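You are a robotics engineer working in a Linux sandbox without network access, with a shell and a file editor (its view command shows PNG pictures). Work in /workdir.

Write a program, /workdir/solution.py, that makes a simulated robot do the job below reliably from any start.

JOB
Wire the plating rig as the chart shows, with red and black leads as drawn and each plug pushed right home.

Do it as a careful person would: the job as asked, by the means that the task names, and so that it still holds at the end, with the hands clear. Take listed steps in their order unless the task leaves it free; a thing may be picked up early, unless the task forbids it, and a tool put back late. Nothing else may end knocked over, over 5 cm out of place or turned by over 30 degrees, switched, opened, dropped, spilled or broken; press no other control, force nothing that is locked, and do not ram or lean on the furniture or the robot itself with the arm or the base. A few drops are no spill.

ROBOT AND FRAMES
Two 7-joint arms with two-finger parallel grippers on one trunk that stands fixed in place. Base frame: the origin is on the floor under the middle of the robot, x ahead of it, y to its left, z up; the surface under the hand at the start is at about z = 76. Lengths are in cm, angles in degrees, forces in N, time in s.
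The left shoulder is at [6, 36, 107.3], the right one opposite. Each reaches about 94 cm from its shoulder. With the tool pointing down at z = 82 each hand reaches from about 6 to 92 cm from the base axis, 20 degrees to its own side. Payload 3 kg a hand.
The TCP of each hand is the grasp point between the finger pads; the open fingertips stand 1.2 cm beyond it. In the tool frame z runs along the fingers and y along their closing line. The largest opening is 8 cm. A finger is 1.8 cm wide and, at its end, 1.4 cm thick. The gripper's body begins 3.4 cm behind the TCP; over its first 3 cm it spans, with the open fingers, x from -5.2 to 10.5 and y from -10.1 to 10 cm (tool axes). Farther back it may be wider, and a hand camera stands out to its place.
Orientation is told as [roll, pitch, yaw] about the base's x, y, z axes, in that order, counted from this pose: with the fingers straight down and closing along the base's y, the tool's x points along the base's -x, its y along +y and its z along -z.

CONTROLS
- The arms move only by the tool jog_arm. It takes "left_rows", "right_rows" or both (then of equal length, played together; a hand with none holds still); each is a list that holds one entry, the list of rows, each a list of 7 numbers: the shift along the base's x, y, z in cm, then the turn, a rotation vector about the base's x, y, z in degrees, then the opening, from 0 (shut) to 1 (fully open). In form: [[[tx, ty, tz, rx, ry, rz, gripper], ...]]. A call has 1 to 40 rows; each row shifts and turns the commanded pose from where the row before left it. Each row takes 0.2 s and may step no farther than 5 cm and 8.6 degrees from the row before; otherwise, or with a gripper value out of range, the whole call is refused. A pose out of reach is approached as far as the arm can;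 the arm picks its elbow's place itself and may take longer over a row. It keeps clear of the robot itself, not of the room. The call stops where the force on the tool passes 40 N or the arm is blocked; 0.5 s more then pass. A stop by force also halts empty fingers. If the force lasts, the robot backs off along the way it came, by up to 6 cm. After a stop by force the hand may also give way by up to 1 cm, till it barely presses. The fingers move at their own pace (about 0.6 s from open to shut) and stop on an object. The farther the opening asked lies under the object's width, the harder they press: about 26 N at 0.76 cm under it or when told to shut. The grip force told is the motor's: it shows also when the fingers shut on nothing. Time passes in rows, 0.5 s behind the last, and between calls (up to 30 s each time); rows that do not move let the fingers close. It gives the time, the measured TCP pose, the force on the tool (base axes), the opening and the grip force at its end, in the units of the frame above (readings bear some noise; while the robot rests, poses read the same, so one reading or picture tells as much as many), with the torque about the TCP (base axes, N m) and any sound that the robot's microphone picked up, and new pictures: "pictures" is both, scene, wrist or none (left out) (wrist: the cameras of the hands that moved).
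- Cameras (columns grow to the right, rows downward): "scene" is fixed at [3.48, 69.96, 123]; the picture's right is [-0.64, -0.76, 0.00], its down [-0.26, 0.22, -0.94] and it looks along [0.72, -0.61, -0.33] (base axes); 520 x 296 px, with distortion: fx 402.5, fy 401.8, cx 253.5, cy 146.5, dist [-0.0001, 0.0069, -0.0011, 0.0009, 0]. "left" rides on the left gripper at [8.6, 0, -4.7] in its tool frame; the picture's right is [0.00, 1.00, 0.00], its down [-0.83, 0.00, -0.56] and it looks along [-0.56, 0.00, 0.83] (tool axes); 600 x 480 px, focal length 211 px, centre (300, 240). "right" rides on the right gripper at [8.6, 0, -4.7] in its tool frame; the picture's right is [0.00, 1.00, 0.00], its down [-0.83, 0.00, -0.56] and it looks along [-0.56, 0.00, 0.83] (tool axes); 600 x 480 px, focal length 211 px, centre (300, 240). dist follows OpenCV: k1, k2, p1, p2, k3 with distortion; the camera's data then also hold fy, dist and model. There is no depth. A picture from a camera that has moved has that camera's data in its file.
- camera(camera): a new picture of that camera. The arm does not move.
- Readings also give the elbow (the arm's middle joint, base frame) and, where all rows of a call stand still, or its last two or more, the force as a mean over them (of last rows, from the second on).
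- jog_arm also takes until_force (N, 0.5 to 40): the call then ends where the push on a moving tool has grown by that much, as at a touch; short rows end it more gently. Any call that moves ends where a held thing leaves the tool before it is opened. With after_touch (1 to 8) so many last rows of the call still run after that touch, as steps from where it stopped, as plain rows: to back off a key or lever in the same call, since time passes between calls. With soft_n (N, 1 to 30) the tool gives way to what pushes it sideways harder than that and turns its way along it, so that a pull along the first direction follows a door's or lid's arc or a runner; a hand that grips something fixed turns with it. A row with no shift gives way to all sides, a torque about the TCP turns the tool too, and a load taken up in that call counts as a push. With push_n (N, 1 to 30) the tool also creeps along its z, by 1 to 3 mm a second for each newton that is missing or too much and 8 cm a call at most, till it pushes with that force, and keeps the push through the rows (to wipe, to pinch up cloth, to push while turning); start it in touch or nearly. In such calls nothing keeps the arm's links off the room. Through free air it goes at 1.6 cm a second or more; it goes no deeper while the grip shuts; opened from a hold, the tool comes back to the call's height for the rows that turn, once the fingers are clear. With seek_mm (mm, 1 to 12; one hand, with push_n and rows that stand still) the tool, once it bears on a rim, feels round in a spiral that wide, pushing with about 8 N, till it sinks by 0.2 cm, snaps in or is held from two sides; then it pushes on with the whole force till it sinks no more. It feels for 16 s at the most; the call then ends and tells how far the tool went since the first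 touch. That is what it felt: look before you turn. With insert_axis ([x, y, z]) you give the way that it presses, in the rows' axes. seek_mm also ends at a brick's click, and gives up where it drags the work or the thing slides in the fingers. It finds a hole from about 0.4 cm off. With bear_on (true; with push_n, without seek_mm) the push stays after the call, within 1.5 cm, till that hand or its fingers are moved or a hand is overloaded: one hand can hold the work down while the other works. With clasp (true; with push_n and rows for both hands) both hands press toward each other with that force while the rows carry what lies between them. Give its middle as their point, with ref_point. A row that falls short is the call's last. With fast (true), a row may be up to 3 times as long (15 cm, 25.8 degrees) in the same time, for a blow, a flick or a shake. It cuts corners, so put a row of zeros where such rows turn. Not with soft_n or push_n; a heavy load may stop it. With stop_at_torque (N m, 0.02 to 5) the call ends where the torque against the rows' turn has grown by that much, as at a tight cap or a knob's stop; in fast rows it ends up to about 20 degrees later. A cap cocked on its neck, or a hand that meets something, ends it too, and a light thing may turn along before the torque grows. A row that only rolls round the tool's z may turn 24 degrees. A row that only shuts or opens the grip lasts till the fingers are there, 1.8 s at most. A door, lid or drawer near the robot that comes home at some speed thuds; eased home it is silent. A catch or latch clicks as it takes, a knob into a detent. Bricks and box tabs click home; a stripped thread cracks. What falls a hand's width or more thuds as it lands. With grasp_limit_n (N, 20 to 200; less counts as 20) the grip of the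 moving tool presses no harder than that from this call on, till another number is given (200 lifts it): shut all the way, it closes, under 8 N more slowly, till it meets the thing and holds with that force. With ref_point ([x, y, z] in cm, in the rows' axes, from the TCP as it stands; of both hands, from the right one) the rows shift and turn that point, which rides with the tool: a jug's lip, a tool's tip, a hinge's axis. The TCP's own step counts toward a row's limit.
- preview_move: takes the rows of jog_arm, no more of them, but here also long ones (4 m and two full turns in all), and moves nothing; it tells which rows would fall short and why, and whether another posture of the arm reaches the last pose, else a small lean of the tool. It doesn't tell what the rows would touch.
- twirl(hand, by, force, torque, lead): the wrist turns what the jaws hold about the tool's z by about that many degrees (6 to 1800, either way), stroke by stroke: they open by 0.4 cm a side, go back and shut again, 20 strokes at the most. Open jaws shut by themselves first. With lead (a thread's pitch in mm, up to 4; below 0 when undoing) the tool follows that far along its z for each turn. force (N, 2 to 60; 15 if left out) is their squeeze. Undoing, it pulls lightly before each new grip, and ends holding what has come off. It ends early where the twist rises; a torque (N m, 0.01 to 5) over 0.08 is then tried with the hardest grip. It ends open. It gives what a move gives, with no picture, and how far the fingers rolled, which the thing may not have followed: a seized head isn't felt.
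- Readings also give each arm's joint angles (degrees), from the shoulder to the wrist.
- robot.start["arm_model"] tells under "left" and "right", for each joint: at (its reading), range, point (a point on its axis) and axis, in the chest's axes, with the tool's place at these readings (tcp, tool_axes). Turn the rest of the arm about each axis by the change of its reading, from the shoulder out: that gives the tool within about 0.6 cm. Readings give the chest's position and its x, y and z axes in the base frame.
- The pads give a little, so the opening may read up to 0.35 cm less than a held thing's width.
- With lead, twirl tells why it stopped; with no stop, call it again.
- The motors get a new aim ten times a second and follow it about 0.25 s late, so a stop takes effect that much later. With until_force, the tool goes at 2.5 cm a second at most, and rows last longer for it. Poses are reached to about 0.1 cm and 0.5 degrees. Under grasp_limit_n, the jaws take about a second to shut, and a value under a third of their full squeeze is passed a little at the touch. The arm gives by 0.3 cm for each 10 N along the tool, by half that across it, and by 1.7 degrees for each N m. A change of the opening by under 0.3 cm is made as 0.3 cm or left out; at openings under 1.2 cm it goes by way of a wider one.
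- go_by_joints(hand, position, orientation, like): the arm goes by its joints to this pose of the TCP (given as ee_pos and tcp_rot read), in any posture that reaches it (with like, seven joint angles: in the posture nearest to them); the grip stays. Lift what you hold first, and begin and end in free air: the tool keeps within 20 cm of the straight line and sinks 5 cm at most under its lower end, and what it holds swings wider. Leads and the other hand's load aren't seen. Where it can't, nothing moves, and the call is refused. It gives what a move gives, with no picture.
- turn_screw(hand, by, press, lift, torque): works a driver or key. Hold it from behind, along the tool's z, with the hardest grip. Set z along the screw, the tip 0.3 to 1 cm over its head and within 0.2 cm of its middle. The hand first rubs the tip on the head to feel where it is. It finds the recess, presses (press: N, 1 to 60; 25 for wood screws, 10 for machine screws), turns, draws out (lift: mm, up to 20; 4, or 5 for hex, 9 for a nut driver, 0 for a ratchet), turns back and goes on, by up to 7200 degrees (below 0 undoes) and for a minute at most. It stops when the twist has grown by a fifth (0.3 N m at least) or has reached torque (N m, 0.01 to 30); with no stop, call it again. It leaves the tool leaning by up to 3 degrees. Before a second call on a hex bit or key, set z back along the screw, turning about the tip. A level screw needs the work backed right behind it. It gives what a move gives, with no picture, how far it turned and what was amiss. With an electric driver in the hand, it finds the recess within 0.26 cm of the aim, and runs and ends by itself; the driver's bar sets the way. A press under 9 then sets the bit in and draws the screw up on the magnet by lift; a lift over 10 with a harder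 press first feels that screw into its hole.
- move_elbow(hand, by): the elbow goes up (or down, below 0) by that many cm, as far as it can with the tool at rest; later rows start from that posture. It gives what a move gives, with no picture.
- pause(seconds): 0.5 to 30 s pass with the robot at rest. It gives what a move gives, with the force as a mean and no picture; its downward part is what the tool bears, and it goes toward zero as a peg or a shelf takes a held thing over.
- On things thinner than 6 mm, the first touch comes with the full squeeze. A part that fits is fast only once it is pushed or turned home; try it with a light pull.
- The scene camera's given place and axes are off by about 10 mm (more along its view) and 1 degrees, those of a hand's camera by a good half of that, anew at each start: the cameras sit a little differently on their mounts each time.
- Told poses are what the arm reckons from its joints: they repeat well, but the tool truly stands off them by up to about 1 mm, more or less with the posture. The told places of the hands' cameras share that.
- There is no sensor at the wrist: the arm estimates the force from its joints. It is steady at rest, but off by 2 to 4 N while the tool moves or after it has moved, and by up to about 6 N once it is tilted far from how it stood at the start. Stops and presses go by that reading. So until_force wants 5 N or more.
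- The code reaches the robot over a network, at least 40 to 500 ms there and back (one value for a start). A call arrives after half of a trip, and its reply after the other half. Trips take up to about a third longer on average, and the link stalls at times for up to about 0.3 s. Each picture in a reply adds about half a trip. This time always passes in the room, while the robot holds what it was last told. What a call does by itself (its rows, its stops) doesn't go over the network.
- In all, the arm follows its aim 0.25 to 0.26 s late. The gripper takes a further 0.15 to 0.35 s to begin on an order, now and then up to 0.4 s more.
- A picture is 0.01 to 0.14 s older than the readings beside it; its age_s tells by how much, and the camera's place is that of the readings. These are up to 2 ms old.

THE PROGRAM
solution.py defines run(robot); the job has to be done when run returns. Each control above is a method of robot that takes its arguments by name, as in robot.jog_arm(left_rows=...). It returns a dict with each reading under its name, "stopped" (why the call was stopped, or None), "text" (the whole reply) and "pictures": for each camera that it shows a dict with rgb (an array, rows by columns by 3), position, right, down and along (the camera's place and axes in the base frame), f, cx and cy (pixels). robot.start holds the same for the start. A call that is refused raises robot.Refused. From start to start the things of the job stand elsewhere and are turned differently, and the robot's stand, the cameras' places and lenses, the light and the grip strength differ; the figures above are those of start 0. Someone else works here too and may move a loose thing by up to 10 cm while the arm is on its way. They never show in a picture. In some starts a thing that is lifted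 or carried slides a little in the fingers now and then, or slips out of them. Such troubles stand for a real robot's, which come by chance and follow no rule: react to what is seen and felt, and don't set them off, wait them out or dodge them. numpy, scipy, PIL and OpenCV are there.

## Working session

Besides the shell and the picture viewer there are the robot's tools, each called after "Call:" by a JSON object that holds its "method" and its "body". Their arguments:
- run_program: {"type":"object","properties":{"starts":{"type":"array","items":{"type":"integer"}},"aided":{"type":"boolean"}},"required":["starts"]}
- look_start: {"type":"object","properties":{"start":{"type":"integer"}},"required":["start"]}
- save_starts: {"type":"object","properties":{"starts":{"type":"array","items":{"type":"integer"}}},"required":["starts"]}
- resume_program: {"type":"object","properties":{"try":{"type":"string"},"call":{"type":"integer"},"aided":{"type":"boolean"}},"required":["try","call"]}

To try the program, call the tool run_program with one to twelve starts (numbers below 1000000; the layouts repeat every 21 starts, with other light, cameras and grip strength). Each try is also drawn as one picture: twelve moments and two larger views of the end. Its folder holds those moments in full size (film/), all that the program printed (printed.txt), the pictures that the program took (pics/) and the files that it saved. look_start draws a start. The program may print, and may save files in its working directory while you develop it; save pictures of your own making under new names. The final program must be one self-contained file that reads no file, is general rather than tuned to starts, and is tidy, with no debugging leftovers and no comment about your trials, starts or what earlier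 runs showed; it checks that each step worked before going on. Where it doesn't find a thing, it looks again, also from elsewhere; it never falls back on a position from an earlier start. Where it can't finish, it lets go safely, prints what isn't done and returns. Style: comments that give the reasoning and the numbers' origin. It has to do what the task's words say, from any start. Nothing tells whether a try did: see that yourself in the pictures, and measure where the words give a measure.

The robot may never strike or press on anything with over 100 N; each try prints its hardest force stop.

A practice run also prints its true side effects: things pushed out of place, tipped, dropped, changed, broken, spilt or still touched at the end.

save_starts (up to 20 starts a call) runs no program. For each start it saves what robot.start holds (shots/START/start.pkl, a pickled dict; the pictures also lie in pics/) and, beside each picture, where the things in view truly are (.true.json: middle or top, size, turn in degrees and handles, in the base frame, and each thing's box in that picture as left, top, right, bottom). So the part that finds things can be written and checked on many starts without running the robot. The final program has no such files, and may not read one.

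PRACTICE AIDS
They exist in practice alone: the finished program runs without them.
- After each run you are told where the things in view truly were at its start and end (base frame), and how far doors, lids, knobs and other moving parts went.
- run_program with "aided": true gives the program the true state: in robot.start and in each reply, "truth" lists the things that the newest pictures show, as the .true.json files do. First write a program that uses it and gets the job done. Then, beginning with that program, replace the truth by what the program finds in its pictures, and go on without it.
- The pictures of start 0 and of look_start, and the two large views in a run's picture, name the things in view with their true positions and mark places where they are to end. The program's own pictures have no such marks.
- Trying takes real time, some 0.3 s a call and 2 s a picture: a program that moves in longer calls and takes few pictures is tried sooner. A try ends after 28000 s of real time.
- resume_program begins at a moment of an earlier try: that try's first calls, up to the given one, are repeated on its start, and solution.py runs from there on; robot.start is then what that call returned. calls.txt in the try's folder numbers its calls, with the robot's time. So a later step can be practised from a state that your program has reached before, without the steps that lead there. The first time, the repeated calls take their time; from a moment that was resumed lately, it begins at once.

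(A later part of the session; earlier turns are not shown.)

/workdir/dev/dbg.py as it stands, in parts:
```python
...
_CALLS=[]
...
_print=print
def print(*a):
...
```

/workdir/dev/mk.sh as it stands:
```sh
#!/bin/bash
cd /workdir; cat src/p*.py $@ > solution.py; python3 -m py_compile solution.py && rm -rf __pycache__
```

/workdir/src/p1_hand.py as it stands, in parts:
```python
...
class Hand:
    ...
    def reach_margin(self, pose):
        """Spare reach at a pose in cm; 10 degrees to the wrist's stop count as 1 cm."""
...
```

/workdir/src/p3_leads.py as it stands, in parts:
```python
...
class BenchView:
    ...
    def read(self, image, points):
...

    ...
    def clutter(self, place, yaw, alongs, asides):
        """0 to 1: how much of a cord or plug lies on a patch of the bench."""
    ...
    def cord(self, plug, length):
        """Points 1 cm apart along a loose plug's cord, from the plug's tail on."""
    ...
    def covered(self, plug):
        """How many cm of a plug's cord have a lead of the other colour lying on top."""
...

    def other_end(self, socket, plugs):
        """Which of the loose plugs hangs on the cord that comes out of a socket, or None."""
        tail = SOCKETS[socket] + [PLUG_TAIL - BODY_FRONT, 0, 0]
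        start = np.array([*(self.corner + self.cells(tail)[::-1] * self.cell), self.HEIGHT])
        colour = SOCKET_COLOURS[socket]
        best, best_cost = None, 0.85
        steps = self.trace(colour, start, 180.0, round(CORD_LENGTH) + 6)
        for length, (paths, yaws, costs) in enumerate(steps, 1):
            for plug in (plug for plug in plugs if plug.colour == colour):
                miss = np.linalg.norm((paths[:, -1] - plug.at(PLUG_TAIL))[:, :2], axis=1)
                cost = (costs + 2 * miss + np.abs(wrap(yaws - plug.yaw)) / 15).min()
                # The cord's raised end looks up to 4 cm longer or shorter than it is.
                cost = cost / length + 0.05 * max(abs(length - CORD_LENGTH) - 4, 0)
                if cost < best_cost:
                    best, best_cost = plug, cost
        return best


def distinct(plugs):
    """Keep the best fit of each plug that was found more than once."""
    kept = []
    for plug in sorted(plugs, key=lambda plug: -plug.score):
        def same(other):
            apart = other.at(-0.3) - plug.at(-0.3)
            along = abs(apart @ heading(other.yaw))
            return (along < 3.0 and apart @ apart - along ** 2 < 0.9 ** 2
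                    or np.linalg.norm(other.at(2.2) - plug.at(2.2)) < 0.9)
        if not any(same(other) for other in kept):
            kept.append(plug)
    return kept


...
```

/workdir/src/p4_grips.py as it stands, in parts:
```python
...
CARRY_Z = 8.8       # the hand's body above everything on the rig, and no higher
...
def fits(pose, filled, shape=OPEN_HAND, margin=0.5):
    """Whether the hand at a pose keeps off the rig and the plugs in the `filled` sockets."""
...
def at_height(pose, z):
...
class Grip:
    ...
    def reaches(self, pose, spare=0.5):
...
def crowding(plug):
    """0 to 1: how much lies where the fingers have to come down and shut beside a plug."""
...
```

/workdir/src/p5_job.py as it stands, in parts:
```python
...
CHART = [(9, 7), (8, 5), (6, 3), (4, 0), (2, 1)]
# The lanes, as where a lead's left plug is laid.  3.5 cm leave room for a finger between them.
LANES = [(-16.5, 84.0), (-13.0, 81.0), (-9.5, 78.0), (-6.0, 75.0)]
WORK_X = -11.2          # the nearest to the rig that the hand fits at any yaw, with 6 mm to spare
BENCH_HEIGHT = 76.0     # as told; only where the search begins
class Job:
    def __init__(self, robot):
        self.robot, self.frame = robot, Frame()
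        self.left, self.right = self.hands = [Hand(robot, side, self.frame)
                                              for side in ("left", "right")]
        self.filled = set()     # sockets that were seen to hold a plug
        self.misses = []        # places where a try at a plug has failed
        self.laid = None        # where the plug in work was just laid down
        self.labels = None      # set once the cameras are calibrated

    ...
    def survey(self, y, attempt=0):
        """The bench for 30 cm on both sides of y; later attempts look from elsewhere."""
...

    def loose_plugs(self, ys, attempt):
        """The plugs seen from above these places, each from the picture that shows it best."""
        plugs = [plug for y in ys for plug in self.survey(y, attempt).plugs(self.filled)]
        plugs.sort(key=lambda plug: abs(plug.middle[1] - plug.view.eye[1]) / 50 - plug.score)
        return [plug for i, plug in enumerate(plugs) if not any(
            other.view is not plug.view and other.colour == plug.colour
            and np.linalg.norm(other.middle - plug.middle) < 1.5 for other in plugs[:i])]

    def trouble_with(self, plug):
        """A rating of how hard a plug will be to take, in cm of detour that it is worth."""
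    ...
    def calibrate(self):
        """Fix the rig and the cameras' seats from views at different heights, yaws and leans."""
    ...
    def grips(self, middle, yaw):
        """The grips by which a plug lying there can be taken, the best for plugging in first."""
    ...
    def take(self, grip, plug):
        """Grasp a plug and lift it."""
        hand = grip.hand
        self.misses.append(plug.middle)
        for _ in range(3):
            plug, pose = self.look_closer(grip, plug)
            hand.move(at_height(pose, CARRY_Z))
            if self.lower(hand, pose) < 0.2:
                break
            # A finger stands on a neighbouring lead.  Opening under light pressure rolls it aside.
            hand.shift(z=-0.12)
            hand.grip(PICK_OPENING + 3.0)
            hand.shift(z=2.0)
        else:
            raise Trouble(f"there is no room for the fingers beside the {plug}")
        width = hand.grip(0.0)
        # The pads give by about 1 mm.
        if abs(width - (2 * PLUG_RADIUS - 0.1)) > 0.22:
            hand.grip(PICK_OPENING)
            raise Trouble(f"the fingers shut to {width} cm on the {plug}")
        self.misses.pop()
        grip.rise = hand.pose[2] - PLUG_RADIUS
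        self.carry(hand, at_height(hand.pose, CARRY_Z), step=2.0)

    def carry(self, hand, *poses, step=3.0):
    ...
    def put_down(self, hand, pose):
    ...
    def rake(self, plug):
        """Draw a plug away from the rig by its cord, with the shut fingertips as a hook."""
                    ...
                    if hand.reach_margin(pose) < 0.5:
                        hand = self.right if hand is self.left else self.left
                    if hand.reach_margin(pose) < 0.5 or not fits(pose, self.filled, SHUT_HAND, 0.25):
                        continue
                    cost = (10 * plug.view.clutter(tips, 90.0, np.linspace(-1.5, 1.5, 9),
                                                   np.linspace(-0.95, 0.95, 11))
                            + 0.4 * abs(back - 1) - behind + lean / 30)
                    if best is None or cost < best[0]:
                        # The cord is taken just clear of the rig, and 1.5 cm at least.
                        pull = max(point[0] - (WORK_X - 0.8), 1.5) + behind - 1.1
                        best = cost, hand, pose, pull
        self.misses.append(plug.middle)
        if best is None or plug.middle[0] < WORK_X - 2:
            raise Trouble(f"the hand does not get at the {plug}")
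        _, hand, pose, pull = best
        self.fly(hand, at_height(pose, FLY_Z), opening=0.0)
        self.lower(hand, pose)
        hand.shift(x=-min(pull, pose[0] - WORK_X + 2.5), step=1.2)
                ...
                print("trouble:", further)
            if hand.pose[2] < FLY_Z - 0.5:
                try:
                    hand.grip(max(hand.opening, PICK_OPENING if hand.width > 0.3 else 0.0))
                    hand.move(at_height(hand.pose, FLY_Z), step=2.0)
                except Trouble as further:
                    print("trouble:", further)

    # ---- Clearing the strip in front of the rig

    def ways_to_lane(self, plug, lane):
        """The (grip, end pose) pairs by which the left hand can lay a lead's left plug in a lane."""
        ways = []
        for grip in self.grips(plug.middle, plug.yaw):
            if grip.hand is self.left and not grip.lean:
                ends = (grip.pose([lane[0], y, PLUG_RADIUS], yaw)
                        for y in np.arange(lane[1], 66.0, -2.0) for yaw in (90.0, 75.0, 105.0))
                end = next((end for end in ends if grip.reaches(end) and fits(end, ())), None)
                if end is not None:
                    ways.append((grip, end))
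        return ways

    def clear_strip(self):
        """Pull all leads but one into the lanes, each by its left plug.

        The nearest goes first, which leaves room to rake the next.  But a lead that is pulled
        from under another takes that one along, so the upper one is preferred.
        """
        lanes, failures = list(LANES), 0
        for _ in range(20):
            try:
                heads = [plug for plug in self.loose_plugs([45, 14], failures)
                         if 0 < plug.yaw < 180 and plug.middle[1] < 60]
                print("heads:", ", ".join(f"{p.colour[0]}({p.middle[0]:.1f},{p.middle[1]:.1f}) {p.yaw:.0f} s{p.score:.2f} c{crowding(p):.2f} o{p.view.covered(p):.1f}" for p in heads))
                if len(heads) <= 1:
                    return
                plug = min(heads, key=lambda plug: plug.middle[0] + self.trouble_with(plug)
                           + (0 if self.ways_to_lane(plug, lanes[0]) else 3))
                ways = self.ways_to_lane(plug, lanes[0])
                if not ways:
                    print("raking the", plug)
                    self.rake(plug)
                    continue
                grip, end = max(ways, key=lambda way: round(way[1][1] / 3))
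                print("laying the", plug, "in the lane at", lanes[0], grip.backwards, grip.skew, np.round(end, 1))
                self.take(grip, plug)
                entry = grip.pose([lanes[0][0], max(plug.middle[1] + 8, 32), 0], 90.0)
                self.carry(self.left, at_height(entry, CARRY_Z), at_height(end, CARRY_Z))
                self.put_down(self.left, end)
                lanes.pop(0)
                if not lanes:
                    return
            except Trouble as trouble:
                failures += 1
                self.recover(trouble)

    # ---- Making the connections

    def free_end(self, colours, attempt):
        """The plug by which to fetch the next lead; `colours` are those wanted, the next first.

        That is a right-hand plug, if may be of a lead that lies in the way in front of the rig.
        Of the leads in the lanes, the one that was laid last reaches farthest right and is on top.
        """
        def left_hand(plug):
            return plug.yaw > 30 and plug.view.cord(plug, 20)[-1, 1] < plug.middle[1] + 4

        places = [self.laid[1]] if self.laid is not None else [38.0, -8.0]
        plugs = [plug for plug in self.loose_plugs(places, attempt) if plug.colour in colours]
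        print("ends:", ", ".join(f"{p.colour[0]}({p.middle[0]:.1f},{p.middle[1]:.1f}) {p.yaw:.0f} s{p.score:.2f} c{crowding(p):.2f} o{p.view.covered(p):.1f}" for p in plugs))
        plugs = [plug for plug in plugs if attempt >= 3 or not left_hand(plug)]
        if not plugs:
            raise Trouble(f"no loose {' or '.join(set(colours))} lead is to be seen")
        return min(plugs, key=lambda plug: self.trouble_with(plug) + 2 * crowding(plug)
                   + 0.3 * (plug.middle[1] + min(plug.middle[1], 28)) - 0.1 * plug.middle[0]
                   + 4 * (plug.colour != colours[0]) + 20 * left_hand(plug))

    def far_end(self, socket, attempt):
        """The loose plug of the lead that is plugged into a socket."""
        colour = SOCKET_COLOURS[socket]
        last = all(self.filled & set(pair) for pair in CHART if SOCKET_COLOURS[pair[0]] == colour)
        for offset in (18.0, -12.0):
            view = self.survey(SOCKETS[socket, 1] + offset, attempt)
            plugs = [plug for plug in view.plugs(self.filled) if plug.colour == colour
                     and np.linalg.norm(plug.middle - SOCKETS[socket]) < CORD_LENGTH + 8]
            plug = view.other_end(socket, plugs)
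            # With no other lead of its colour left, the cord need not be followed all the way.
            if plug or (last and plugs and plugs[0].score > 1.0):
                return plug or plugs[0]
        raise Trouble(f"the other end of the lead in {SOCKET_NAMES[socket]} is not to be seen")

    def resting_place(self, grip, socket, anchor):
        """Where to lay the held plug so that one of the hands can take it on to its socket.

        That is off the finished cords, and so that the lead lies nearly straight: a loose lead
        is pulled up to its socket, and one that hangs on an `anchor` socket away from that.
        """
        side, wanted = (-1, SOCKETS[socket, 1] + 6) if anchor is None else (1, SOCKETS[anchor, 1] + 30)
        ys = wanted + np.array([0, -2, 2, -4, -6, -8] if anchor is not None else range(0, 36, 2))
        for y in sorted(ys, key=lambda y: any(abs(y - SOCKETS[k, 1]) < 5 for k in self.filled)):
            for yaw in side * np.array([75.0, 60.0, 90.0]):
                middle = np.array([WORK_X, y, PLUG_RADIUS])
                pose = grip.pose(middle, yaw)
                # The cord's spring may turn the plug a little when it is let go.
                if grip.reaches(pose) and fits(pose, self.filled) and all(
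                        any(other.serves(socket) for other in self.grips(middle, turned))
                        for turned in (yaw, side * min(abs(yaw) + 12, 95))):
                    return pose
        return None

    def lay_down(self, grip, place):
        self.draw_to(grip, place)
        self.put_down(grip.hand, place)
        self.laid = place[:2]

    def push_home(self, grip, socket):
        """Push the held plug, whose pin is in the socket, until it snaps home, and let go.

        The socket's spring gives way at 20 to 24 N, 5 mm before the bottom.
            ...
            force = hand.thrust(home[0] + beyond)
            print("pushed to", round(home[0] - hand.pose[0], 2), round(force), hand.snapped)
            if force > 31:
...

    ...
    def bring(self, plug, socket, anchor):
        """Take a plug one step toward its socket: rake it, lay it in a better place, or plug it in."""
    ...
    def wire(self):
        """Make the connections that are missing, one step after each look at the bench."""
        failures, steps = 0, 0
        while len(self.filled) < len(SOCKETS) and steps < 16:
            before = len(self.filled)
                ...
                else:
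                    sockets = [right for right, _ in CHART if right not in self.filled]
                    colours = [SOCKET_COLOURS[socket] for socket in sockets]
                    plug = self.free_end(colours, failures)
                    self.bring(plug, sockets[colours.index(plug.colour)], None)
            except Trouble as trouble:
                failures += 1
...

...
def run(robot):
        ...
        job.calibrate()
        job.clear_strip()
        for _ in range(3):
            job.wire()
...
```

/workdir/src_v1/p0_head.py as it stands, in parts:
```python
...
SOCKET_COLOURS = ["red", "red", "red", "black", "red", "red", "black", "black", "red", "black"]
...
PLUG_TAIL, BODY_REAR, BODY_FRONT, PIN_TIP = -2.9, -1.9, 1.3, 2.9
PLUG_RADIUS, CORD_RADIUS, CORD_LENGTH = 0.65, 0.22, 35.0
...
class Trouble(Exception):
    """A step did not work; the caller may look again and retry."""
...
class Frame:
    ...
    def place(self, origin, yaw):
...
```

```bash
cd /workdir; rm -rf src_v2; cp -r src src_v2; python3 - <<'E'
s=open('src/p5_job.py').read()
s=s.replace('''# The lanes, as where a lead's left plug is laid.  3.5 cm leave room for a finger between them.
LANES = [(-16.5, 84.0), (-13.0, 81.0), (-9.5, 78.0), (-6.0, 75.0)]
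''','''# The lanes, as where a lead's left plug is laid.  They leave room for a finger between them,
# and end in steps, so that no two plugs lie side by side.
LANES = [(-15.5, 84.0), (-11.7, 80.0), (-7.9, 76.0), (-4.1, 72.0)]
LEAD_SPAN = CORD_LENGTH - 2 * PLUG_TAIL     # between the plugs' middles of a straight lead
TOW_Z = 34.5            # held this high, a lead touches the bench with its far pin's tip alone
# How a towed lead is lowered, as (cm still to go, height): its far plug is drawn on all the way.
TOW_DESCENT = [(28.0, TOW_Z), (21.0, 31.5), (15.0, 27.5), (9.5, 22.5), (4.5, 15.5), (1.5, CARRY_Z)]
''')
a=s.index('    # ---- Clearing the strip'); b=s.index('    def far_end(')
s=s[:a]+'''    # ---- Clearing the strip in front of the rig

    def ways_to_lane(self, plug, lane):
        """The (grip, end pose) pairs by which the left hand can lay a lead's left plug in a lane."""
        ways = []
        for grip in self.grips(plug.middle, plug.yaw):
            if grip.hand is self.left and not grip.lean:
                ends = (grip.pose([lane[0], y, PLUG_RADIUS], 90.0) for y in np.arange(lane[1], 63.0, -1.0))
                end = next((end for end in ends if grip.reaches(end)), None)
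                if end is not None:
                    ways.append((grip, end))
        return ways

    def tow(self, hand, cord, end):
        """Peel the held lead off the bench and draw it to above a pose, its far tip trailing.

        A plug that slides flat on the bench hooks into other plugs and takes their leads along,
        and one that hangs free swings.  Tilted up on its tip it does neither.
        """
        top = np.array([np.clip(cord[-1, 0], -13, -6), cord[-1, 1] + 12, TOW_Z, *end[3:]])
        while hand.reach_margin(top) < 1 and top[1] < 40:
            top[1] += 1
        self.carry(hand, at_height(0.7 * hand.pose + 0.3 * top, 25.0), top, step=2.5)
        way = [at_height(end - [0, to_go, 0, 0, 0], z) for to_go, z in TOW_DESCENT]
        entry = np.array([max(end[0], -13), (top[1] + way[0][1]) / 2, *top[2:]])
        self.carry(hand, entry, *way, step=1.6)

    def stow(self, heads, view):
        """Take one of the leads with these left plugs a step toward a lane that `view` shows free.

        Blacks fill the lanes from the bench's edge and reds from the back, so a lead that strays
        onto its neighbour is mostly the one that is fetched first.
        """
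        lanes = sorted(LANES, key=lambda lane: view.clutter(
            [lane[0], 55], 90.0, np.linspace(-8, 8, 17), np.linspace(-1.5, 1.5, 21)))
        lanes = [lane for lane in lanes if lane not in self.used_lanes] or lanes[:1]

        def lane_for(plug):
            return min(lanes) if plug.colour == "black" else max(lanes)

        plug = min(heads, key=lambda plug: plug.middle[0] + self.trouble_with(plug) - 0.5 * plug.view.slant(plug)
                   + (0 if self.ways_to_lane(plug, lane_for(plug)) else 3))
        lane = lane_for(plug)
        ways = self.ways_to_lane(plug, lane)
        if not ways:
            print("raking the", plug)
            self.rake(plug)
            return
        grip, end = max(ways, key=lambda way: (not way[0].skew, way[0].backwards))
        print("laying the", plug, "in the lane at", lane, grip.backwards, grip.skew, np.round(end, 1))
        self.take(grip, plug)
        self.tow(self.left, plug.view.cord(plug, 30), end)
        self.put_down(self.left, end)
        self.used_lanes.append(lane)
        self.straighten(plug.colour, np.array([lane[0], end[1] - LEAD_SPAN, PLUG_RADIUS]))

    def straighten(self, colour, place):
        """Put the right-hand plug of a lead just stowed in its place, if it has strayed."""
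        plugs = [plug for plug in self.survey(40).plugs(self.filled)
                 if plug.colour == colour and plug.yaw < 0]
        plug = min(plugs, key=lambda plug: abs(plug.middle[1] - place[1] - 0.5), default=None)
        print("tail", plug and np.round(plug.middle - place, 1), plug and round(plug.yaw))
        if plug is None or abs(plug.middle[1] - place[1]) > 6 or abs(plug.middle[0] - place[0]) < 1.2:
            return
        for grip in self.grips(plug.middle, plug.yaw):
            pose = grip.pose(place, -90.0)
            if not grip.lean and grip.reaches(pose) and fits(pose, self.filled):
                print("straightening")
                self.take(grip, plug)
                self.carry(grip.hand, at_height(pose, CARRY_Z))
                self.put_down(grip.hand, pose)
                return

    # ---- Making the connections

    def begin_lead(self, attempt):
        """One step toward the next connection: stow a lead that is in the way, or fetch one."""
        # The two connections on the right may be made in either order.
        sockets = [right for right, _ in CHART if right not in self.filled]
        wanted = {SOCKET_COLOURS[k]: k for k in (sockets[:2] if len(sockets) == len(CHART) else sockets[:1])}
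        if self.laid is not None:
            plugs = [plug for plug in self.survey(self.laid[1]).plugs(self.filled)
                     if np.linalg.norm(plug.middle[:2] - self.laid) < 12]
        else:
            views = [self.survey(y, attempt) for y in (45.0, 14.0)]
            plugs = self.loose_plugs(views)
            heads = [plug for plug in plugs if plug.middle[1] < 60 and left_hand(plug)]
            print("heads:", ", ".join(f"{p.colour[0]}({p.middle[0]:.1f},{p.middle[1]:.1f}) {p.yaw:.0f} s{p.score:.2f} c{crowding(p):.2f} o{p.view.covered(p):.1f} t{p.view.slant(p):.0f}" for p in heads))
            if attempt < 9 and (len(heads) > 1 or any(plug.colour not in wanted for plug in heads)):
                self.stow(heads, views[0])
                return
            if heads or not self.filled:
                plugs = self.loose_plugs(views + [self.survey(-12.0, attempt)])
        print("ends:", ", ".join(f"{p.colour[0]}({p.middle[0]:.1f},{p.middle[1]:.1f}) {p.yaw:.0f} s{p.score:.2f} c{crowding(p):.2f} o{p.view.covered(p):.1f}" for p in plugs))
        plugs = [plug for plug in plugs if plug.colour in wanted and (attempt >= 3 or not left_hand(plug))]
        if not plugs:
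            self.laid = None
            raise Trouble(f"no loose {' or '.join(wanted)} lead is to be seen")
        # A lead in front of the rig goes first; of those in the lanes, the one nearest the middle.
        plug = min(plugs, key=lambda plug: self.trouble_with(plug) + 2 * crowding(plug) + 20 * left_hand(plug)
                   + min(plug.middle[1], 24) + 0.3 * abs(plug.middle[0] - WORK_X))
        self.used_lanes = [lane for lane in self.used_lanes
                           if plug.middle[1] < 24 or abs(lane[0] - plug.middle[0]) > 1.9]
        self.bring(plug, wanted[plug.colour], None)

'''+s[b:]
s=s.replace('''                    sockets = [right for right, _ in CHART if right not in self.filled]
                    colours = [SOCKET_COLOURS[socket] for socket in sockets]
                    plug = self.free_end(colours, failures)
                    self.bring(plug, sockets[colours.index(plug.colour)], None)
''','''                    self.begin_lead(failures)
''')
s=s.replace("        job.clear_strip()\n","")
s=s.replace("steps < 16:","steps < (16 if self.filled else 32):")
s=s.replace('''        self.labels = None      #''','''        self.used_lanes = []
        self.labels = None      #''')
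s=s.replace('''    def loose_plugs(self, ys, attempt):
        """The plugs seen from above these places, each from the picture that shows it best."""
        plugs = [plug for y in ys for plug in self.survey(y, attempt).plugs(self.filled)]
''','''    def loose_plugs(self, views):
        """The plugs in these views, each from the one that shows it best."""
        plugs = [plug for view in views for plug in view.plugs(self.filled)]
''')
s=s.replace('''        if abs(width - (2 * PLUG_RADIUS - 0.1)) > 0.22:''','''        if not 1.0 < width < 1.28:''')
s=s.replace("        # The pads give by about 1 mm.\n","        # The pads give by 1 to 2 mm.  A cord that is caught along with the plug adds 2 mm.\n")
s=s.replace('''                        # The cord is taken just clear of the rig, and 1.5 cm at least.
                        pull = max(point[0] - (WORK_X - 0.8), 1.5) + behind - 1.1''','''                        # The cord is taken just clear of the rig; under 2.5 cm it springs back.
                        pull = max(point[0] - (WORK_X - 1.0), 2.5) + behind - 1.1''')
s=s.replace('round(force), hand.snapped','force, hand.snapped')
open('src/p5_job.py','w').write(s)

s=open('src/p3_leads.py').read()
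s=s.replace('''    def other_end(self''','''    def slant(self, plug):
        """How far a plug's cord strays across the strip.  Such a lead was dropped on the others."""
        return np.ptp(np.r_[self.cord(plug, 28)[:, 0], plug.middle[0]])

    def other_end(self''')
s=s.replace('''def distinct(plugs):''','''def left_hand(plug):
    """Whether a loose plug is the left-hand one of its lead."""
    return plug.yaw > 10 and plug.view.cord(plug, 20)[-1, 1] < plug.middle[1] + 4


def distinct(plugs):''')
open('src/p3_leads.py','w').write(s)
E
cat > dev/e10.py <<'E'

class _Stop(Exception): pass
def run(robot):
    job=Job(robot); job.calibrate()
    def stop(*a): raise _Stop()
    job.bring=stop
    try: job.wire()
    except _Stop: pass
    job.survey(62)
    _print([c[3:] for c in _CALLS if c.startswith(('## tail','## trouble'))])
E
dev/mk.sh dev/e10.py dev/dbg.py
```

```text
(no output)
```

Call:
{"method": "run_program", "body": {"starts": [0,14,20,12,11,18], "aided": true}}

```text
start 0: the program ran to its end; ended at 346 s after 150 calls; force stops 0; side effects: none; picture: runs/020_start0/film.png
truly, at the start (base frame, cm): red lead middle [62.9, -3.1, 76.3]; red plug middle [63.1, 17.1, 76.6], turned 179.0 degrees; red plug middle [62.8, -23.3, 76.6], turned 0.0 degrees; black lead middle [67.1, 8.1, 76.3]; black plug middle [68.5, 28.3, 76.6], turned 168.0 degrees; black plug middle [65.8, -12.1, 76.6], turned 4.0 degrees; red lead middle [67.9, -2.6, 76.3]; red plug middle [68.8, 17.5, 76.6], turned 177.0 degrees; red plug middle [67.3, -22.8, 76.6], turned -2.0 degrees; black lead middle [72.6, 6.7, 76.3]; black plug middle [72.9, 26.9, 76.6], turned -2.0 degrees; black plug middle [72.3, -13.4, 76.6], turned 178.0 degrees; red lead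 middle [71.9, -0.9, 76.6]; red plug middle [76.6, 18.7, 76.6], turned 165.0 degrees; red plug middle [70.5, -20.9, 76.6], turned 3.0 degrees
truly, at the end (base frame, cm): red lead middle [72.5, 54.9, 76.3]; red plug middle [74.8, 74.9, 76.7], turned 180.0 degrees; red plug middle [68.0, 35.3, 76.6], turned -10.0 degrees; black lead middle [63.4, 66.6, 76.5]; black plug middle [63.5, 86.8, 76.6], turned 180.0 degrees; black plug middle [63.7, 46.4, 76.7], turned -1.0 degrees; red lead middle [71.2, 59.2, 76.4]; red plug middle [71.0, 79.4, 76.7], turned -5.0 degrees; red plug middle [70.9, 39.0, 76.7], turned 177.0 degrees; black lead middle [67.6, 6.9, 76.3]; black plug middle [68.8, 26.5, 76.7], turned -12.0 degrees; black plug middle [72.5, -12.5, 76.7], turned 168.0 degrees; red lead middle [67.4, 62.7, 76.3]; red plug middle [68.1, 82.9, 76.7], turned -177.0 degrees; red plug middle [67.5, 42.5, 76.7], turned 2.0 degrees; steel blank middle [92.0, 68.0, 76.5], turned -90.0 degrees
['tail [-6.9  1.3  0. ] -106', 'tail [0.2 0.3 0. ] -92', 'tail [-0.3  1.1  0. ] -94', 'tail [0.2 0.4 0. ] -88']
troubles 0 rakes 4 relays 0 snaps 0 thuds 0 repush 0

start 14: the program ran to its end; ended at 284 s after 141 calls; force stops 0; side effects: none; picture: runs/020_start14/film.png
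truly, at the start (base frame, cm): red lead middle [65.3, 1.4, 76.5]; red plug middle [76.6, 16.6, 76.8], turned 130.0 degrees; red plug middle [62.6, -17.9, 76.6], turned -2.0 degrees; black lead middle [64.4, 16.9, 76.3]; black plug middle [62.6, 37.0, 76.6], turned -177.0 degrees; black plug middle [63.9, -3.1, 76.6], turned -12.0 degrees; red lead middle [67.2, -0.5, 76.3]; red plug middle [68.5, 19.7, 76.6], turned 175.0 degrees; red plug middle [65.8, -20.6, 76.6], turned -3.0 degrees; black lead middle [73.5, 11.8, 76.3]; black plug middle [76.2, 31.7, 76.6], turned 178.0 degrees; black plug middle [72.8, -8.1, 76.6], turned 149.0 degrees; red lead middle [74.5, 4.0, 76.3]; red plug middle [74.3, 24.2, 76.7], turned -165.0 degrees; red plug middle [74.6, -16.2, 76.6], turned 1.0 degrees; plating rig middle [82.8, 8.0, 81.1], turned -90.0 degrees
truly, at the end (base frame, cm): red lead middle [70.7, 63.6, 76.3]; red plug middle [71.0, 83.8, 76.7], turned 178.0 degrees; red plug middle [70.0, 43.4, 76.7], turned 0.0 degrees; black lead middle [63.6, 70.8, 76.4]; black plug middle [63.0, 91.0, 76.7], turned -1.0 degrees; black plug middle [63.6, 50.6, 76.7], turned -180.0 degrees; red lead middle [74.3, 55.8, 76.3]; red plug middle [75.0, 76.0, 76.7], turned -178.0 degrees; red plug middle [73.4, 35.6, 76.7], turned -2.0 degrees; black lead middle [67.5, 12.0, 76.3]; black plug middle [72.4, 30.7, 76.7], turned -21.0 degrees; black plug middle [71.5, -7.2, 76.7], turned 119.0 degrees; red lead middle [67.5, 67.2, 76.3]; red plug middle [67.4, 87.4, 76.6], turned 0.0 degrees; red plug middle [67.6, 47.0, 76.7], turned 180.0 degrees; steel blank middle [92.0, 73.0, 76.5], turned -90.0 degrees
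['tail [0.2 0.5 0. ] -90', 'tail [-1.5  0.7  0. ] -94', 'tail [-1.2  2.4  0. ] -92', 'tail [0.3 1.  0. ] -90']
troubles 0 rakes 3 relays 0 snaps 0 thuds 0 repush 0

start 20: the program ran to its end; ended at 293 s after 146 calls; force stops 0; side effects: none; picture: runs/020_start20/film.png
truly, at the start (base frame, cm): red lead middle [62.3, -12.0, 76.3]; red plug middle [62.9, 8.2, 76.6], turned 178.0 degrees; red plug middle [61.9, -32.2, 76.6], turned -1.0 degrees; black lead middle [65.7, -5.2, 76.3]; black plug middle [66.0, 15.0, 76.6], turned 175.0 degrees; black plug middle [65.4, -25.4, 76.6], turned 3.0 degrees; red lead middle [75.1, -0.7, 76.4]; red plug middle [75.1, 19.5, 76.6], turned -180.0 degrees; red plug middle [76.7, -20.8, 76.6], turned 7.0 degrees; black lead middle [71.7, -4.0, 76.3]; black plug middle [71.7, 16.2, 76.6], turned 176.0 degrees; black plug middle [71.7, -24.2, 76.6], turned 4.0 degrees; red lead middle [75.4, -9.8, 76.3]; red plug middle [76.3, 10.0, 76.6], turned -171.0 degrees; red plug middle [74.8, -29.6, 76.6], turned 12.0 degrees; plating rig middle [82.8, -7.0, 81.1], turned -90.0 degrees
truly, at the end (base frame, cm): red lead middle [73.8, 44.7, 76.4]; red plug middle [75.2, 64.8, 76.7], turned -176.0 degrees; red plug middle [72.9, 24.5, 76.7], turned 0.0 degrees; black lead middle [63.5, 56.8, 76.3]; black plug middle [63.1, 77.0, 76.7], turned 0.0 degrees; black plug middle [64.0, 36.6, 76.7], turned -180.0 degrees; red lead middle [70.6, 48.3, 76.3]; red plug middle [70.0, 68.5, 76.7], turned 1.0 degrees; red plug middle [70.3, 28.1, 76.6], turned 179.0 degrees; black lead middle [66.9, 52.9, 76.3]; black plug middle [67.0, 73.1, 76.7], turned -4.0 degrees; black plug middle [66.9, 32.7, 76.7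], turned 176.0 degrees; red lead middle [74.9, -9.6, 76.3]; red plug middle [76.0, 10.6, 76.6], turned -1.0 degrees; red plug middle [74.6, -29.7, 76.7], turned -174.0 degrees; steel blank middle [92.0, 58.0, 76.5], turned -90.0 degrees
['tail [-3.3  0.8  0. ] -98', 'tail [0.8 0.4 0. ] -88', 'tail [-0.1  0.4  0. ] -90', 'tail [3.3 0.8 0. ] -86']
troubles 0 rakes 2 relays 0 snaps 0 thuds 0 repush 0

start 12: the program ran to its end; ended at 247 s after 123 calls; force stops 0; side effects: none; picture: runs/020_start12/film.png
truly, at the start (base frame, cm): red lead middle [62.3, 3.2, 76.3]; red plug middle [61.8, 23.4, 76.6], turned 1.0 degrees; red plug middle [62.2, -17.0, 76.7], turned 177.0 degrees; black lead middle [66.8, 9.4, 76.4]; black plug middle [67.6, 29.6, 76.6], turned -3.0 degrees; black plug middle [65.3, -10.8, 76.6], turned 177.0 degrees; red lead middle [67.6, -1.9, 76.3]; red plug middle [68.7, 18.3, 76.6], turned 177.0 degrees; red plug middle [66.6, -22.1, 76.6], turned -2.0 degrees; black lead middle [69.7, 6.0, 76.5]; black plug middle [70.9, 25.9, 76.6], turned 1.0 degrees; black plug middle [62.2, -12.1, 77.2], turned 146.0 degrees; red lead middle [72.7, -4.4, 76.3]; red plug middle [74.1, 15.7, 76.6], turned 176.0 degrees; red plug middle [71.5, -24.6, 76.6], turned -5.0 degrees
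truly, at the end (base frame, cm): red lead middle [74.2, 54.6, 76.3]; red plug middle [75.5, 74.8, 76.7], turned 180.0 degrees; red plug middle [72.6, 34.5, 76.7], turned -3.0 degrees; black lead middle [64.0, 66.8, 76.3]; black plug middle [63.9, 87.0, 76.7], turned -32.0 degrees; black plug middle [64.3, 46.6, 76.7], turned 177.0 degrees; red lead middle [70.9, 59.1, 76.3]; red plug middle [71.2, 79.3, 76.7], turned -23.0 degrees; red plug middle [70.4, 39.0, 76.7], turned 173.0 degrees; black lead middle [67.4, 62.6, 76.3]; black plug middle [67.5, 82.8, 76.6], turned 0.0 degrees; black plug middle [67.1, 42.4, 76.7], turned 177.0 degrees; red lead middle [72.7, -4.4, 76.3]; red plug middle [74.1, 15.7, 76.6], turned 176.0 degrees; red plug middle [71.5, -24.6, 76.6], turned -5.0 degrees; steel blank middle [92.0, 68.0, 76.5], turned -90.0 degrees
['tail [-2.4  0.7  0. ] -94', 'tail [0.8 0.6 0. ] -90', 'tail [-0.2  0.5  0. ] -92', 'tail [-0.8  1.1  0. ] -94']
troubles 0 rakes 1 relays 0 snaps 0 thuds 0 repush 0

start 11: the program ran to its end; ended at 296 s after 155 calls; force stops 0; side effects: none; picture: runs/020_start11/film.png
truly, at the start (base frame, cm): red lead middle [61.9, -9.2, 76.3]; red plug middle [61.4, 11.0, 76.6], turned -179.0 degrees; red plug middle [62.6, -29.4, 76.6], turned 2.0 degrees; black lead middle [75.3, 3.0, 76.3]; black plug middle [74.7, 23.1, 76.6], turned 179.0 degrees; black plug middle [75.8, -17.2, 76.6], turned 7.0 degrees; red lead middle [65.0, 0.3, 76.3]; red plug middle [63.0, 20.3, 76.6], turned -175.0 degrees; red plug middle [67.3, -19.8, 76.6], turned 7.0 degrees; black lead middle [70.7, 4.5, 76.3]; black plug middle [70.3, 24.7, 76.6], turned 173.0 degrees; black plug middle [71.1, -15.7, 76.6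], turned 10.0 degrees; red lead middle [72.8, -7.1, 76.4]; red plug middle [65.2, 11.0, 76.6], turned -141.0 degrees; red plug middle [74.2, -27.0, 76.6], turned -1.0 degrees
truly, at the end (base frame, cm): red lead middle [70.6, 53.1, 76.4]; red plug middle [70.4, 73.3, 76.7], turned -6.0 degrees; red plug middle [70.2, 32.9, 76.7], turned 178.0 degrees; black lead middle [75.3, 3.0, 76.3]; black plug middle [74.7, 23.1, 76.6], turned 179.0 degrees; black plug middle [75.8, -17.2, 76.6], turned 7.0 degrees; red lead middle [72.2, 49.5, 76.3]; red plug middle [74.9, 69.4, 76.7], turned -7.0 degrees; red plug middle [66.9, 30.1, 76.7], turned 157.0 degrees; black lead middle [63.4, 61.8, 76.3]; black plug middle [63.1, 82.0, 76.6], turned -2.0 degrees; black plug middle [62.8, 41.6, 76.7], turned 177.0 degrees; red lead middle [67.2, 57.5, 76.4]; red plug middle [67.7, 77.7, 76.7], turned -180.0 degrees; red plug middle [67.4, 37.3, 76.6], turned 0.0 degrees; steel blank middle [92.0, 63.0, 76.5], turned -90.0 degrees
['tail [-5.3  1.2  0. ] -102', 'tail [-3.5  0.9  0. ] -104', 'tail [4.7 1.2 0. ] -84', 'tail [-0.6  0.8  0. ] -94']
troubles 0 rakes 1 relays 0 snaps 0 thuds 0 repush 0

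start 18: the program ran to its end; ended at 250 s after 135 calls; force stops 0; side effects: none; picture: runs/020_start18/film.png
truly, at the start (base frame, cm): red lead middle [61.5, 1.7, 76.3]; red plug middle [61.9, 21.9, 76.6], turned 179.0 degrees; red plug middle [61.4, -18.5, 76.6], turned 0.0 degrees; black lead middle [64.1, 16.1, 76.3]; black plug middle [62.9, 36.2, 76.6], turned -177.0 degrees; black plug middle [65.5, -4.1, 76.6], turned 4.0 degrees; red lead middle [68.6, -1.0, 76.3]; red plug middle [64.8, 18.6, 76.6], turned -162.0 degrees; red plug middle [69.3, -21.2, 76.6], turned 0.0 degrees; black lead middle [70.2, 12.3, 76.3]; black plug middle [69.3, 32.5, 76.6], turned 175.0 degrees; black plug middle [71.0, -7.9, 76.6], turned 15.0 degrees; red lead middle [73.6, 1.2, 76.3]; red plug middle [74.6, 21.4, 76.6], turned 177.0 degrees; red plug middle [72.7, -19.0, 76.6], turned -2.0 degrees; plating rig middle [82.8, 8.0, 81.1], turned -90.0 degrees
truly, at the end (base frame, cm): red lead middle [74.4, 55.8, 76.3]; red plug middle [74.9, 76.0, 76.7], turned 176.0 degrees; red plug middle [72.5, 35.7, 76.7], turned 164.0 degrees; black lead middle [63.6, 70.9, 76.4]; black plug middle [63.0, 91.1, 76.6], turned -1.0 degrees; black plug middle [63.6, 50.7, 76.7], turned -180.0 degrees; red lead middle [71.0, 61.1, 76.3]; red plug middle [71.0, 81.3, 76.7], turned 172.0 degrees; red plug middle [71.1, 40.9, 76.7], turned 173.0 degrees; black lead middle [67.2, 66.1, 76.5]; black plug middle [67.4, 86.3, 76.7], turned -179.0 degrees; black plug middle [67.2, 45.9, 76.7], turned -1.0 degrees; red lead middle [73.6, 1.2, 76.3]; red plug middle [74.6, 21.4, 76.6], turned 177.0 degrees; red plug middle [72.7, -19.0, 76.6], turned -2.0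 degrees; steel blank middle [92.0, 73.0, 76.5], turned -90.0 degrees
['tail [0.1 0.5 0. ] -92', 'tail [-2.6  0.8  0. ] -98', 'tail [-2.9  1.   0. ] -96', 'tail [-0.1  0.8  0. ] -92']
troubles 0 rakes 1 relays 0 snaps 0 thuds 0 repush 0
```

```bash
cd /workdir; python3 - <<'E'
s=open('src/p5_job.py').read()
s=s.replace("LANES = [(-15.5, 84.0), (-11.7, 80.0), (-7.9, 76.0), (-4.1, 72.0)]","LANES = [(-15.0, 86.0), (-11.2, 82.5), (-7.4, 79.0), (-3.6, 75.5)]")
s=s.replace('''                ends = (grip.pose([lane[0], y, PLUG_RADIUS], 90.0) for y in np.arange(lane[1], 63.0, -1.0))
''','''                # Tilting the fingers outward gains 7 cm of reach; the plug then drops by 7 mm.
                tilts = np.array([[0, 0, 0, 0, 0], [0, 0, 0.7, 0, -20 if grip.backwards else 20]])
                ends = (grip.pose([lane[0], y, PLUG_RADIUS], 90.0) + tilt
                        for y in np.arange(lane[1], 63.0, -1.0) for tilt in tilts)
''')
a=s.index('        top = np.array([np.clip(cord'); b=s.index('    def stow(')
s=s[:a]+'''        top = np.array([np.clip(cord[-1, 0], -13, -6), cord[-1, 1] + 12, TOW_Z, end[3], 0])
        entry = np.array([max(end[0], -13), top[1] + 8, *top[2:]])
        for pose in (top, entry):
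            while hand.reach_margin(pose) < 1 and pose[1] < 40:
                pose[1] += 1
        self.carry(hand, at_height(0.7 * hand.pose + 0.3 * top, 25.0), top, step=2.5)
        self.carry(hand, entry, step=1.0)
        self.robot.pause(seconds=2.0)
        way = [np.array([end[0], end[1] - to_go, z, end[3], end[4] * (1 - to_go / TOW_DESCENT[0][0])])
               for to_go, z in TOW_DESCENT]
        self.carry(hand, *way, step=1.2)

'''+s[b:]
s=s.replace('''        for grip in self.grips(plug.middle, plug.yaw):
            pose = grip.pose(place, -90.0)
            if not grip.lean and grip.reaches(pose) and fits(pose, self.filled):''','''        for grip in sorted(self.grips(plug.middle, plug.yaw), key=lambda grip: grip.lean):
            pose = grip.pose(place, -90.0)
            if grip.reaches(pose) and fits(pose, self.filled):''')
open('src/p5_job.py','w').write(s)
s=open('dev/dbg.py').read()
s=s.replace("def run(robot):\n    try: _run0","def run(robot):\n    _p=robot.pause\n    def pause(**k):\n        _CALLS.append('pause'); return _p(**k)\n    robot.pause=pause\n    try: _run0")
open('dev/dbg.py','w').write(s)
E
dev/mk.sh dev/e10.py dev/dbg.py
```

```text
(no output)
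```

Call:
{"method": "run_program", "body": {"starts": [0,11,20,9], "aided": true}}

```text
start 0: the program ran to its end; ended at 414 s after 170 calls; force stops 0; side effects: none; picture: runs/021_start0/film.png
truly, at the start (base frame, cm): red lead middle [62.9, -3.1, 76.3]; red plug middle [63.1, 17.1, 76.6], turned 179.0 degrees; red plug middle [62.8, -23.3, 76.6], turned 0.0 degrees; black lead middle [67.1, 8.1, 76.3]; black plug middle [68.5, 28.3, 76.6], turned 168.0 degrees; black plug middle [65.8, -12.1, 76.6], turned 4.0 degrees; red lead middle [67.9, -2.6, 76.3]; red plug middle [68.8, 17.5, 76.6], turned 177.0 degrees; red plug middle [67.3, -22.8, 76.6], turned -2.0 degrees; black lead middle [72.6, 6.7, 76.3]; black plug middle [72.9, 26.9, 76.6], turned -2.0 degrees; black plug middle [72.3, -13.4, 76.6], turned 178.0 degrees; red lead middle [71.9, -0.9, 76.6]; red plug middle [76.6, 18.7, 76.6], turned 165.0 degrees; red plug middle [70.5, -20.9, 76.6], turned 3.0 degrees
truly, at the end (base frame, cm): red lead middle [75.1, 57.7, 76.3]; red plug middle [75.2, 77.9, 76.7], turned 176.0 degrees; red plug middle [75.3, 37.5, 76.7], turned 4.0 degrees; black lead middle [64.0, 68.7, 76.5]; black plug middle [64.0, 88.9, 76.6], turned 180.0 degrees; black plug middle [64.4, 48.4, 76.7], turned -1.0 degrees; red lead middle [71.4, 62.7, 76.3]; red plug middle [71.5, 82.9, 76.7], turned 179.0 degrees; red plug middle [71.1, 42.5, 76.7], turned 3.0 degrees; black lead middle [67.6, 6.9, 76.3]; black plug middle [69.1, 26.2, 76.7], turned -22.0 degrees; black plug middle [72.5, -12.5, 76.7], turned 164.0 degrees; red lead middle [67.5, 65.3, 76.4]; red plug middle [67.8, 85.5, 76.6], turned -180.0 degrees; red plug middle [67.4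, 45.1, 76.7], turned -2.0 degrees; steel blank middle [92.0, 68.0, 76.5], turned -90.0 degrees
['tail [-6.6  2.   0. ] -104', 'tail [0.4 0.6 0. ] -90', 'tail [-0.6  1.5  0. ] -92', 'tail [-0.4  0.5  0. ] -90']
troubles 0 rakes 4 relays 0 snaps 0 thuds 0 repush 0

start 11: the program ran to its end; ended at 338 s after 167 calls; force stops 0; side effects: none; picture: runs/021_start11/film.png
truly, at the start (base frame, cm): red lead middle [61.9, -9.2, 76.3]; red plug middle [61.4, 11.0, 76.6], turned -179.0 degrees; red plug middle [62.6, -29.4, 76.6], turned 2.0 degrees; black lead middle [75.3, 3.0, 76.3]; black plug middle [74.7, 23.1, 76.6], turned 179.0 degrees; black plug middle [75.8, -17.2, 76.6], turned 7.0 degrees; red lead middle [65.0, 0.3, 76.3]; red plug middle [63.0, 20.3, 76.6], turned -175.0 degrees; red plug middle [67.3, -19.8, 76.6], turned 7.0 degrees; black lead middle [70.7, 4.5, 76.3]; black plug middle [70.3, 24.7, 76.6], turned 173.0 degrees; black plug middle [71.1, -15.7, 76.6], turned 10.0 degrees; red lead middle [72.8, -7.1, 76.4]; red plug middle [65.2, 11.0, 76.6], turned -141.0 degrees; red plug middle [74.2, -27.0, 76.6], turned -1.0 degrees
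truly, at the end (base frame, cm): red lead middle [71.0, 56.2, 76.4]; red plug middle [70.7, 76.4, 76.7], turned -4.0 degrees; red plug middle [70.6, 36.1, 76.6], turned 176.0 degrees; black lead middle [75.3, 3.0, 76.3]; black plug middle [74.7, 23.1, 76.6], turned 179.0 degrees; black plug middle [75.8, -17.2, 76.6], turned 7.0 degrees; red lead middle [75.2, 52.7, 76.3]; red plug middle [75.1, 72.9, 76.7], turned 178.0 degrees; red plug middle [75.4, 32.5, 76.7], turned 23.0 degrees; black lead middle [64.0, 63.8, 76.3]; black plug middle [63.9, 84.0, 76.7], turned -38.0 degrees; black plug middle [64.1, 43.6, 76.7], turned 175.0 degrees; red lead middle [67.6, 59.8, 76.4]; red plug middle [67.9, 80.0, 76.7], turned -179.0 degrees; red plug middle [67.8, 39.6, 76.6], turned 0.0 degrees; steel blank middle [92.0, 63.0, 76.5], turned -90.0 degrees
['tail [-4.8  1.3  0. ] -100', 'tail [-2.2  1.   0. ] -98', 'tail [1.4 0.9 0. ] -88', 'tail [0.2 0.7 0. ] -90']
troubles 0 rakes 1 relays 0 snaps 0 thuds 0 repush 0

start 20: the program ran to its end; ended at 342 s after 166 calls; force stops 0; side effects: none; picture: runs/021_start20/film.png
truly, at the start (base frame, cm): red lead middle [62.3, -12.0, 76.3]; red plug middle [62.9, 8.2, 76.6], turned 178.0 degrees; red plug middle [61.9, -32.2, 76.6], turned -1.0 degrees; black lead middle [65.7, -5.2, 76.3]; black plug middle [66.0, 15.0, 76.6], turned 175.0 degrees; black plug middle [65.4, -25.4, 76.6], turned 3.0 degrees; red lead middle [75.1, -0.7, 76.4]; red plug middle [75.1, 19.5, 76.6], turned -180.0 degrees; red plug middle [76.7, -20.8, 76.6], turned 7.0 degrees; black lead middle [71.7, -4.0, 76.3]; black plug middle [71.7, 16.2, 76.6], turned 176.0 degrees; black plug middle [71.7, -24.2, 76.6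], turned 4.0 degrees; red lead middle [75.4, -9.8, 76.3]; red plug middle [76.3, 10.0, 76.6], turned -171.0 degrees; red plug middle [74.8, -29.6, 76.6], turned 12.0 degrees; plating rig middle [82.8, -7.0, 81.1], turned -90.0 degrees
truly, at the end (base frame, cm): red lead middle [74.5, 47.7, 76.4]; red plug middle [74.1, 67.8, 76.7], turned -4.0 degrees; red plug middle [74.3, 27.5, 76.7], turned 178.0 degrees; black lead middle [63.8, 59.0, 76.3]; black plug middle [63.5, 79.2, 76.7], turned -45.0 degrees; black plug middle [64.1, 38.8, 76.7], turned 175.0 degrees; red lead middle [70.5, 51.3, 76.3]; red plug middle [70.2, 71.5, 76.7], turned 175.0 degrees; red plug middle [70.3, 31.1, 76.7], turned 2.0 degrees; black lead middle [67.4, 55.2, 76.4]; black plug middle [66.8, 75.4, 76.7], turned 0.0 degrees; black plug middle [67.2, 35.0, 76.7], turned 179.0 degrees; red lead middle [75.0, -9.6, 76.3]; red plug middle [76.1, 10.5, 76.6], turned 3.0 degrees; red plug middle [74.6, -29.7, 76.7], turned -172.0 degrees; steel blank middle [92.0, 58.0, 76.5], turned -90.0 degrees
['tail [-2.8  1.   0. ] -98', 'tail [0.3 0.9 0. ] -88', 'tail [-0.6  0.3  0. ] -90', 'tail [1.3 0.8 0. ] -90']
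troubles 0 rakes 2 relays 0 snaps 0 thuds 0 repush 0

start 9: the program ran to its end; ended at 315 s after 152 calls; force stops 0; side effects: none; picture: runs/021_start9/film.png
truly, at the start (base frame, cm): red lead middle [62.2, 5.8, 76.3]; red plug middle [63.1, 26.0, 76.6], turned 177.0 degrees; red plug middle [61.6, -14.4, 76.6], turned -2.0 degrees; black lead middle [64.7, 15.6, 76.3]; black plug middle [64.9, 35.8, 76.6], turned 176.0 degrees; black plug middle [64.5, -4.6, 76.6], turned 3.0 degrees; red lead middle [69.3, 3.3, 76.3]; red plug middle [68.2, 23.5, 76.6], turned -177.0 degrees; red plug middle [70.6, -16.8, 76.6], turned 4.0 degrees; black lead middle [72.3, 13.7, 76.3]; black plug middle [73.1, 33.9, 76.6], turned 175.0 degrees; black plug middle [71.6, -6.5, 76.6], turned 1.0 degrees; red lead middle [74.7, 1.2, 76.3]; red plug middle [74.3, 21.4, 76.6], turned -179.0 degrees; red plug middle [75.3, -19.0, 76.6], turned 2.0 degrees; caliper jaw middle [86.1, -29.3, 77.0], slid to -0.0 (shut 0.0, open 13.0)
truly, at the end (base frame, cm): red lead middle [75.2, 59.7, 76.3]; red plug middle [75.4, 79.9, 76.7], turned 178.0 degrees; red plug middle [75.5, 39.5, 76.6], turned 0.0 degrees; black lead middle [64.1, 74.4, 76.3]; black plug middle [64.0, 94.6, 76.7], turned 26.0 degrees; black plug middle [64.2, 54.2, 76.7], turned 172.0 degrees; red lead middle [71.5, 67.6, 76.5]; red plug middle [71.4, 87.8, 76.7], turned -180.0 degrees; red plug middle [71.6, 47.4, 76.7], turned -1.0 degrees; black lead middle [67.7, 70.8, 76.3]; black plug middle [67.8, 91.0, 76.7], turned 14.0 degrees; black plug middle [67.5, 50.6, 76.7], turned 174.0 degrees; red lead middle [74.7, 1.2, 76.3]; red plug middle [74.3, 21.4, 76.6], turned -179.0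 degrees; red plug middle [75.3, -19.0, 76.6], turned 2.0 degrees; steel blank middle [92.0, 73.0, 76.5], turned -90.0 degrees
truly, parts that move: caliper jaw slides from 0 (shut) to 130 (open) mm: -0 at the start, -0 to -0 on the way, -0 at the end
['tail [-2.9  1.3  0. ] -98', 'tail [0.3 1.2 0. ] -90', 'tail [0.1 1.4 0. ] -90', 'tail [-0.2  1.   0. ] -92']
troubles 0 rakes 2 relays 0 snaps 0 thuds 0 repush 0
```

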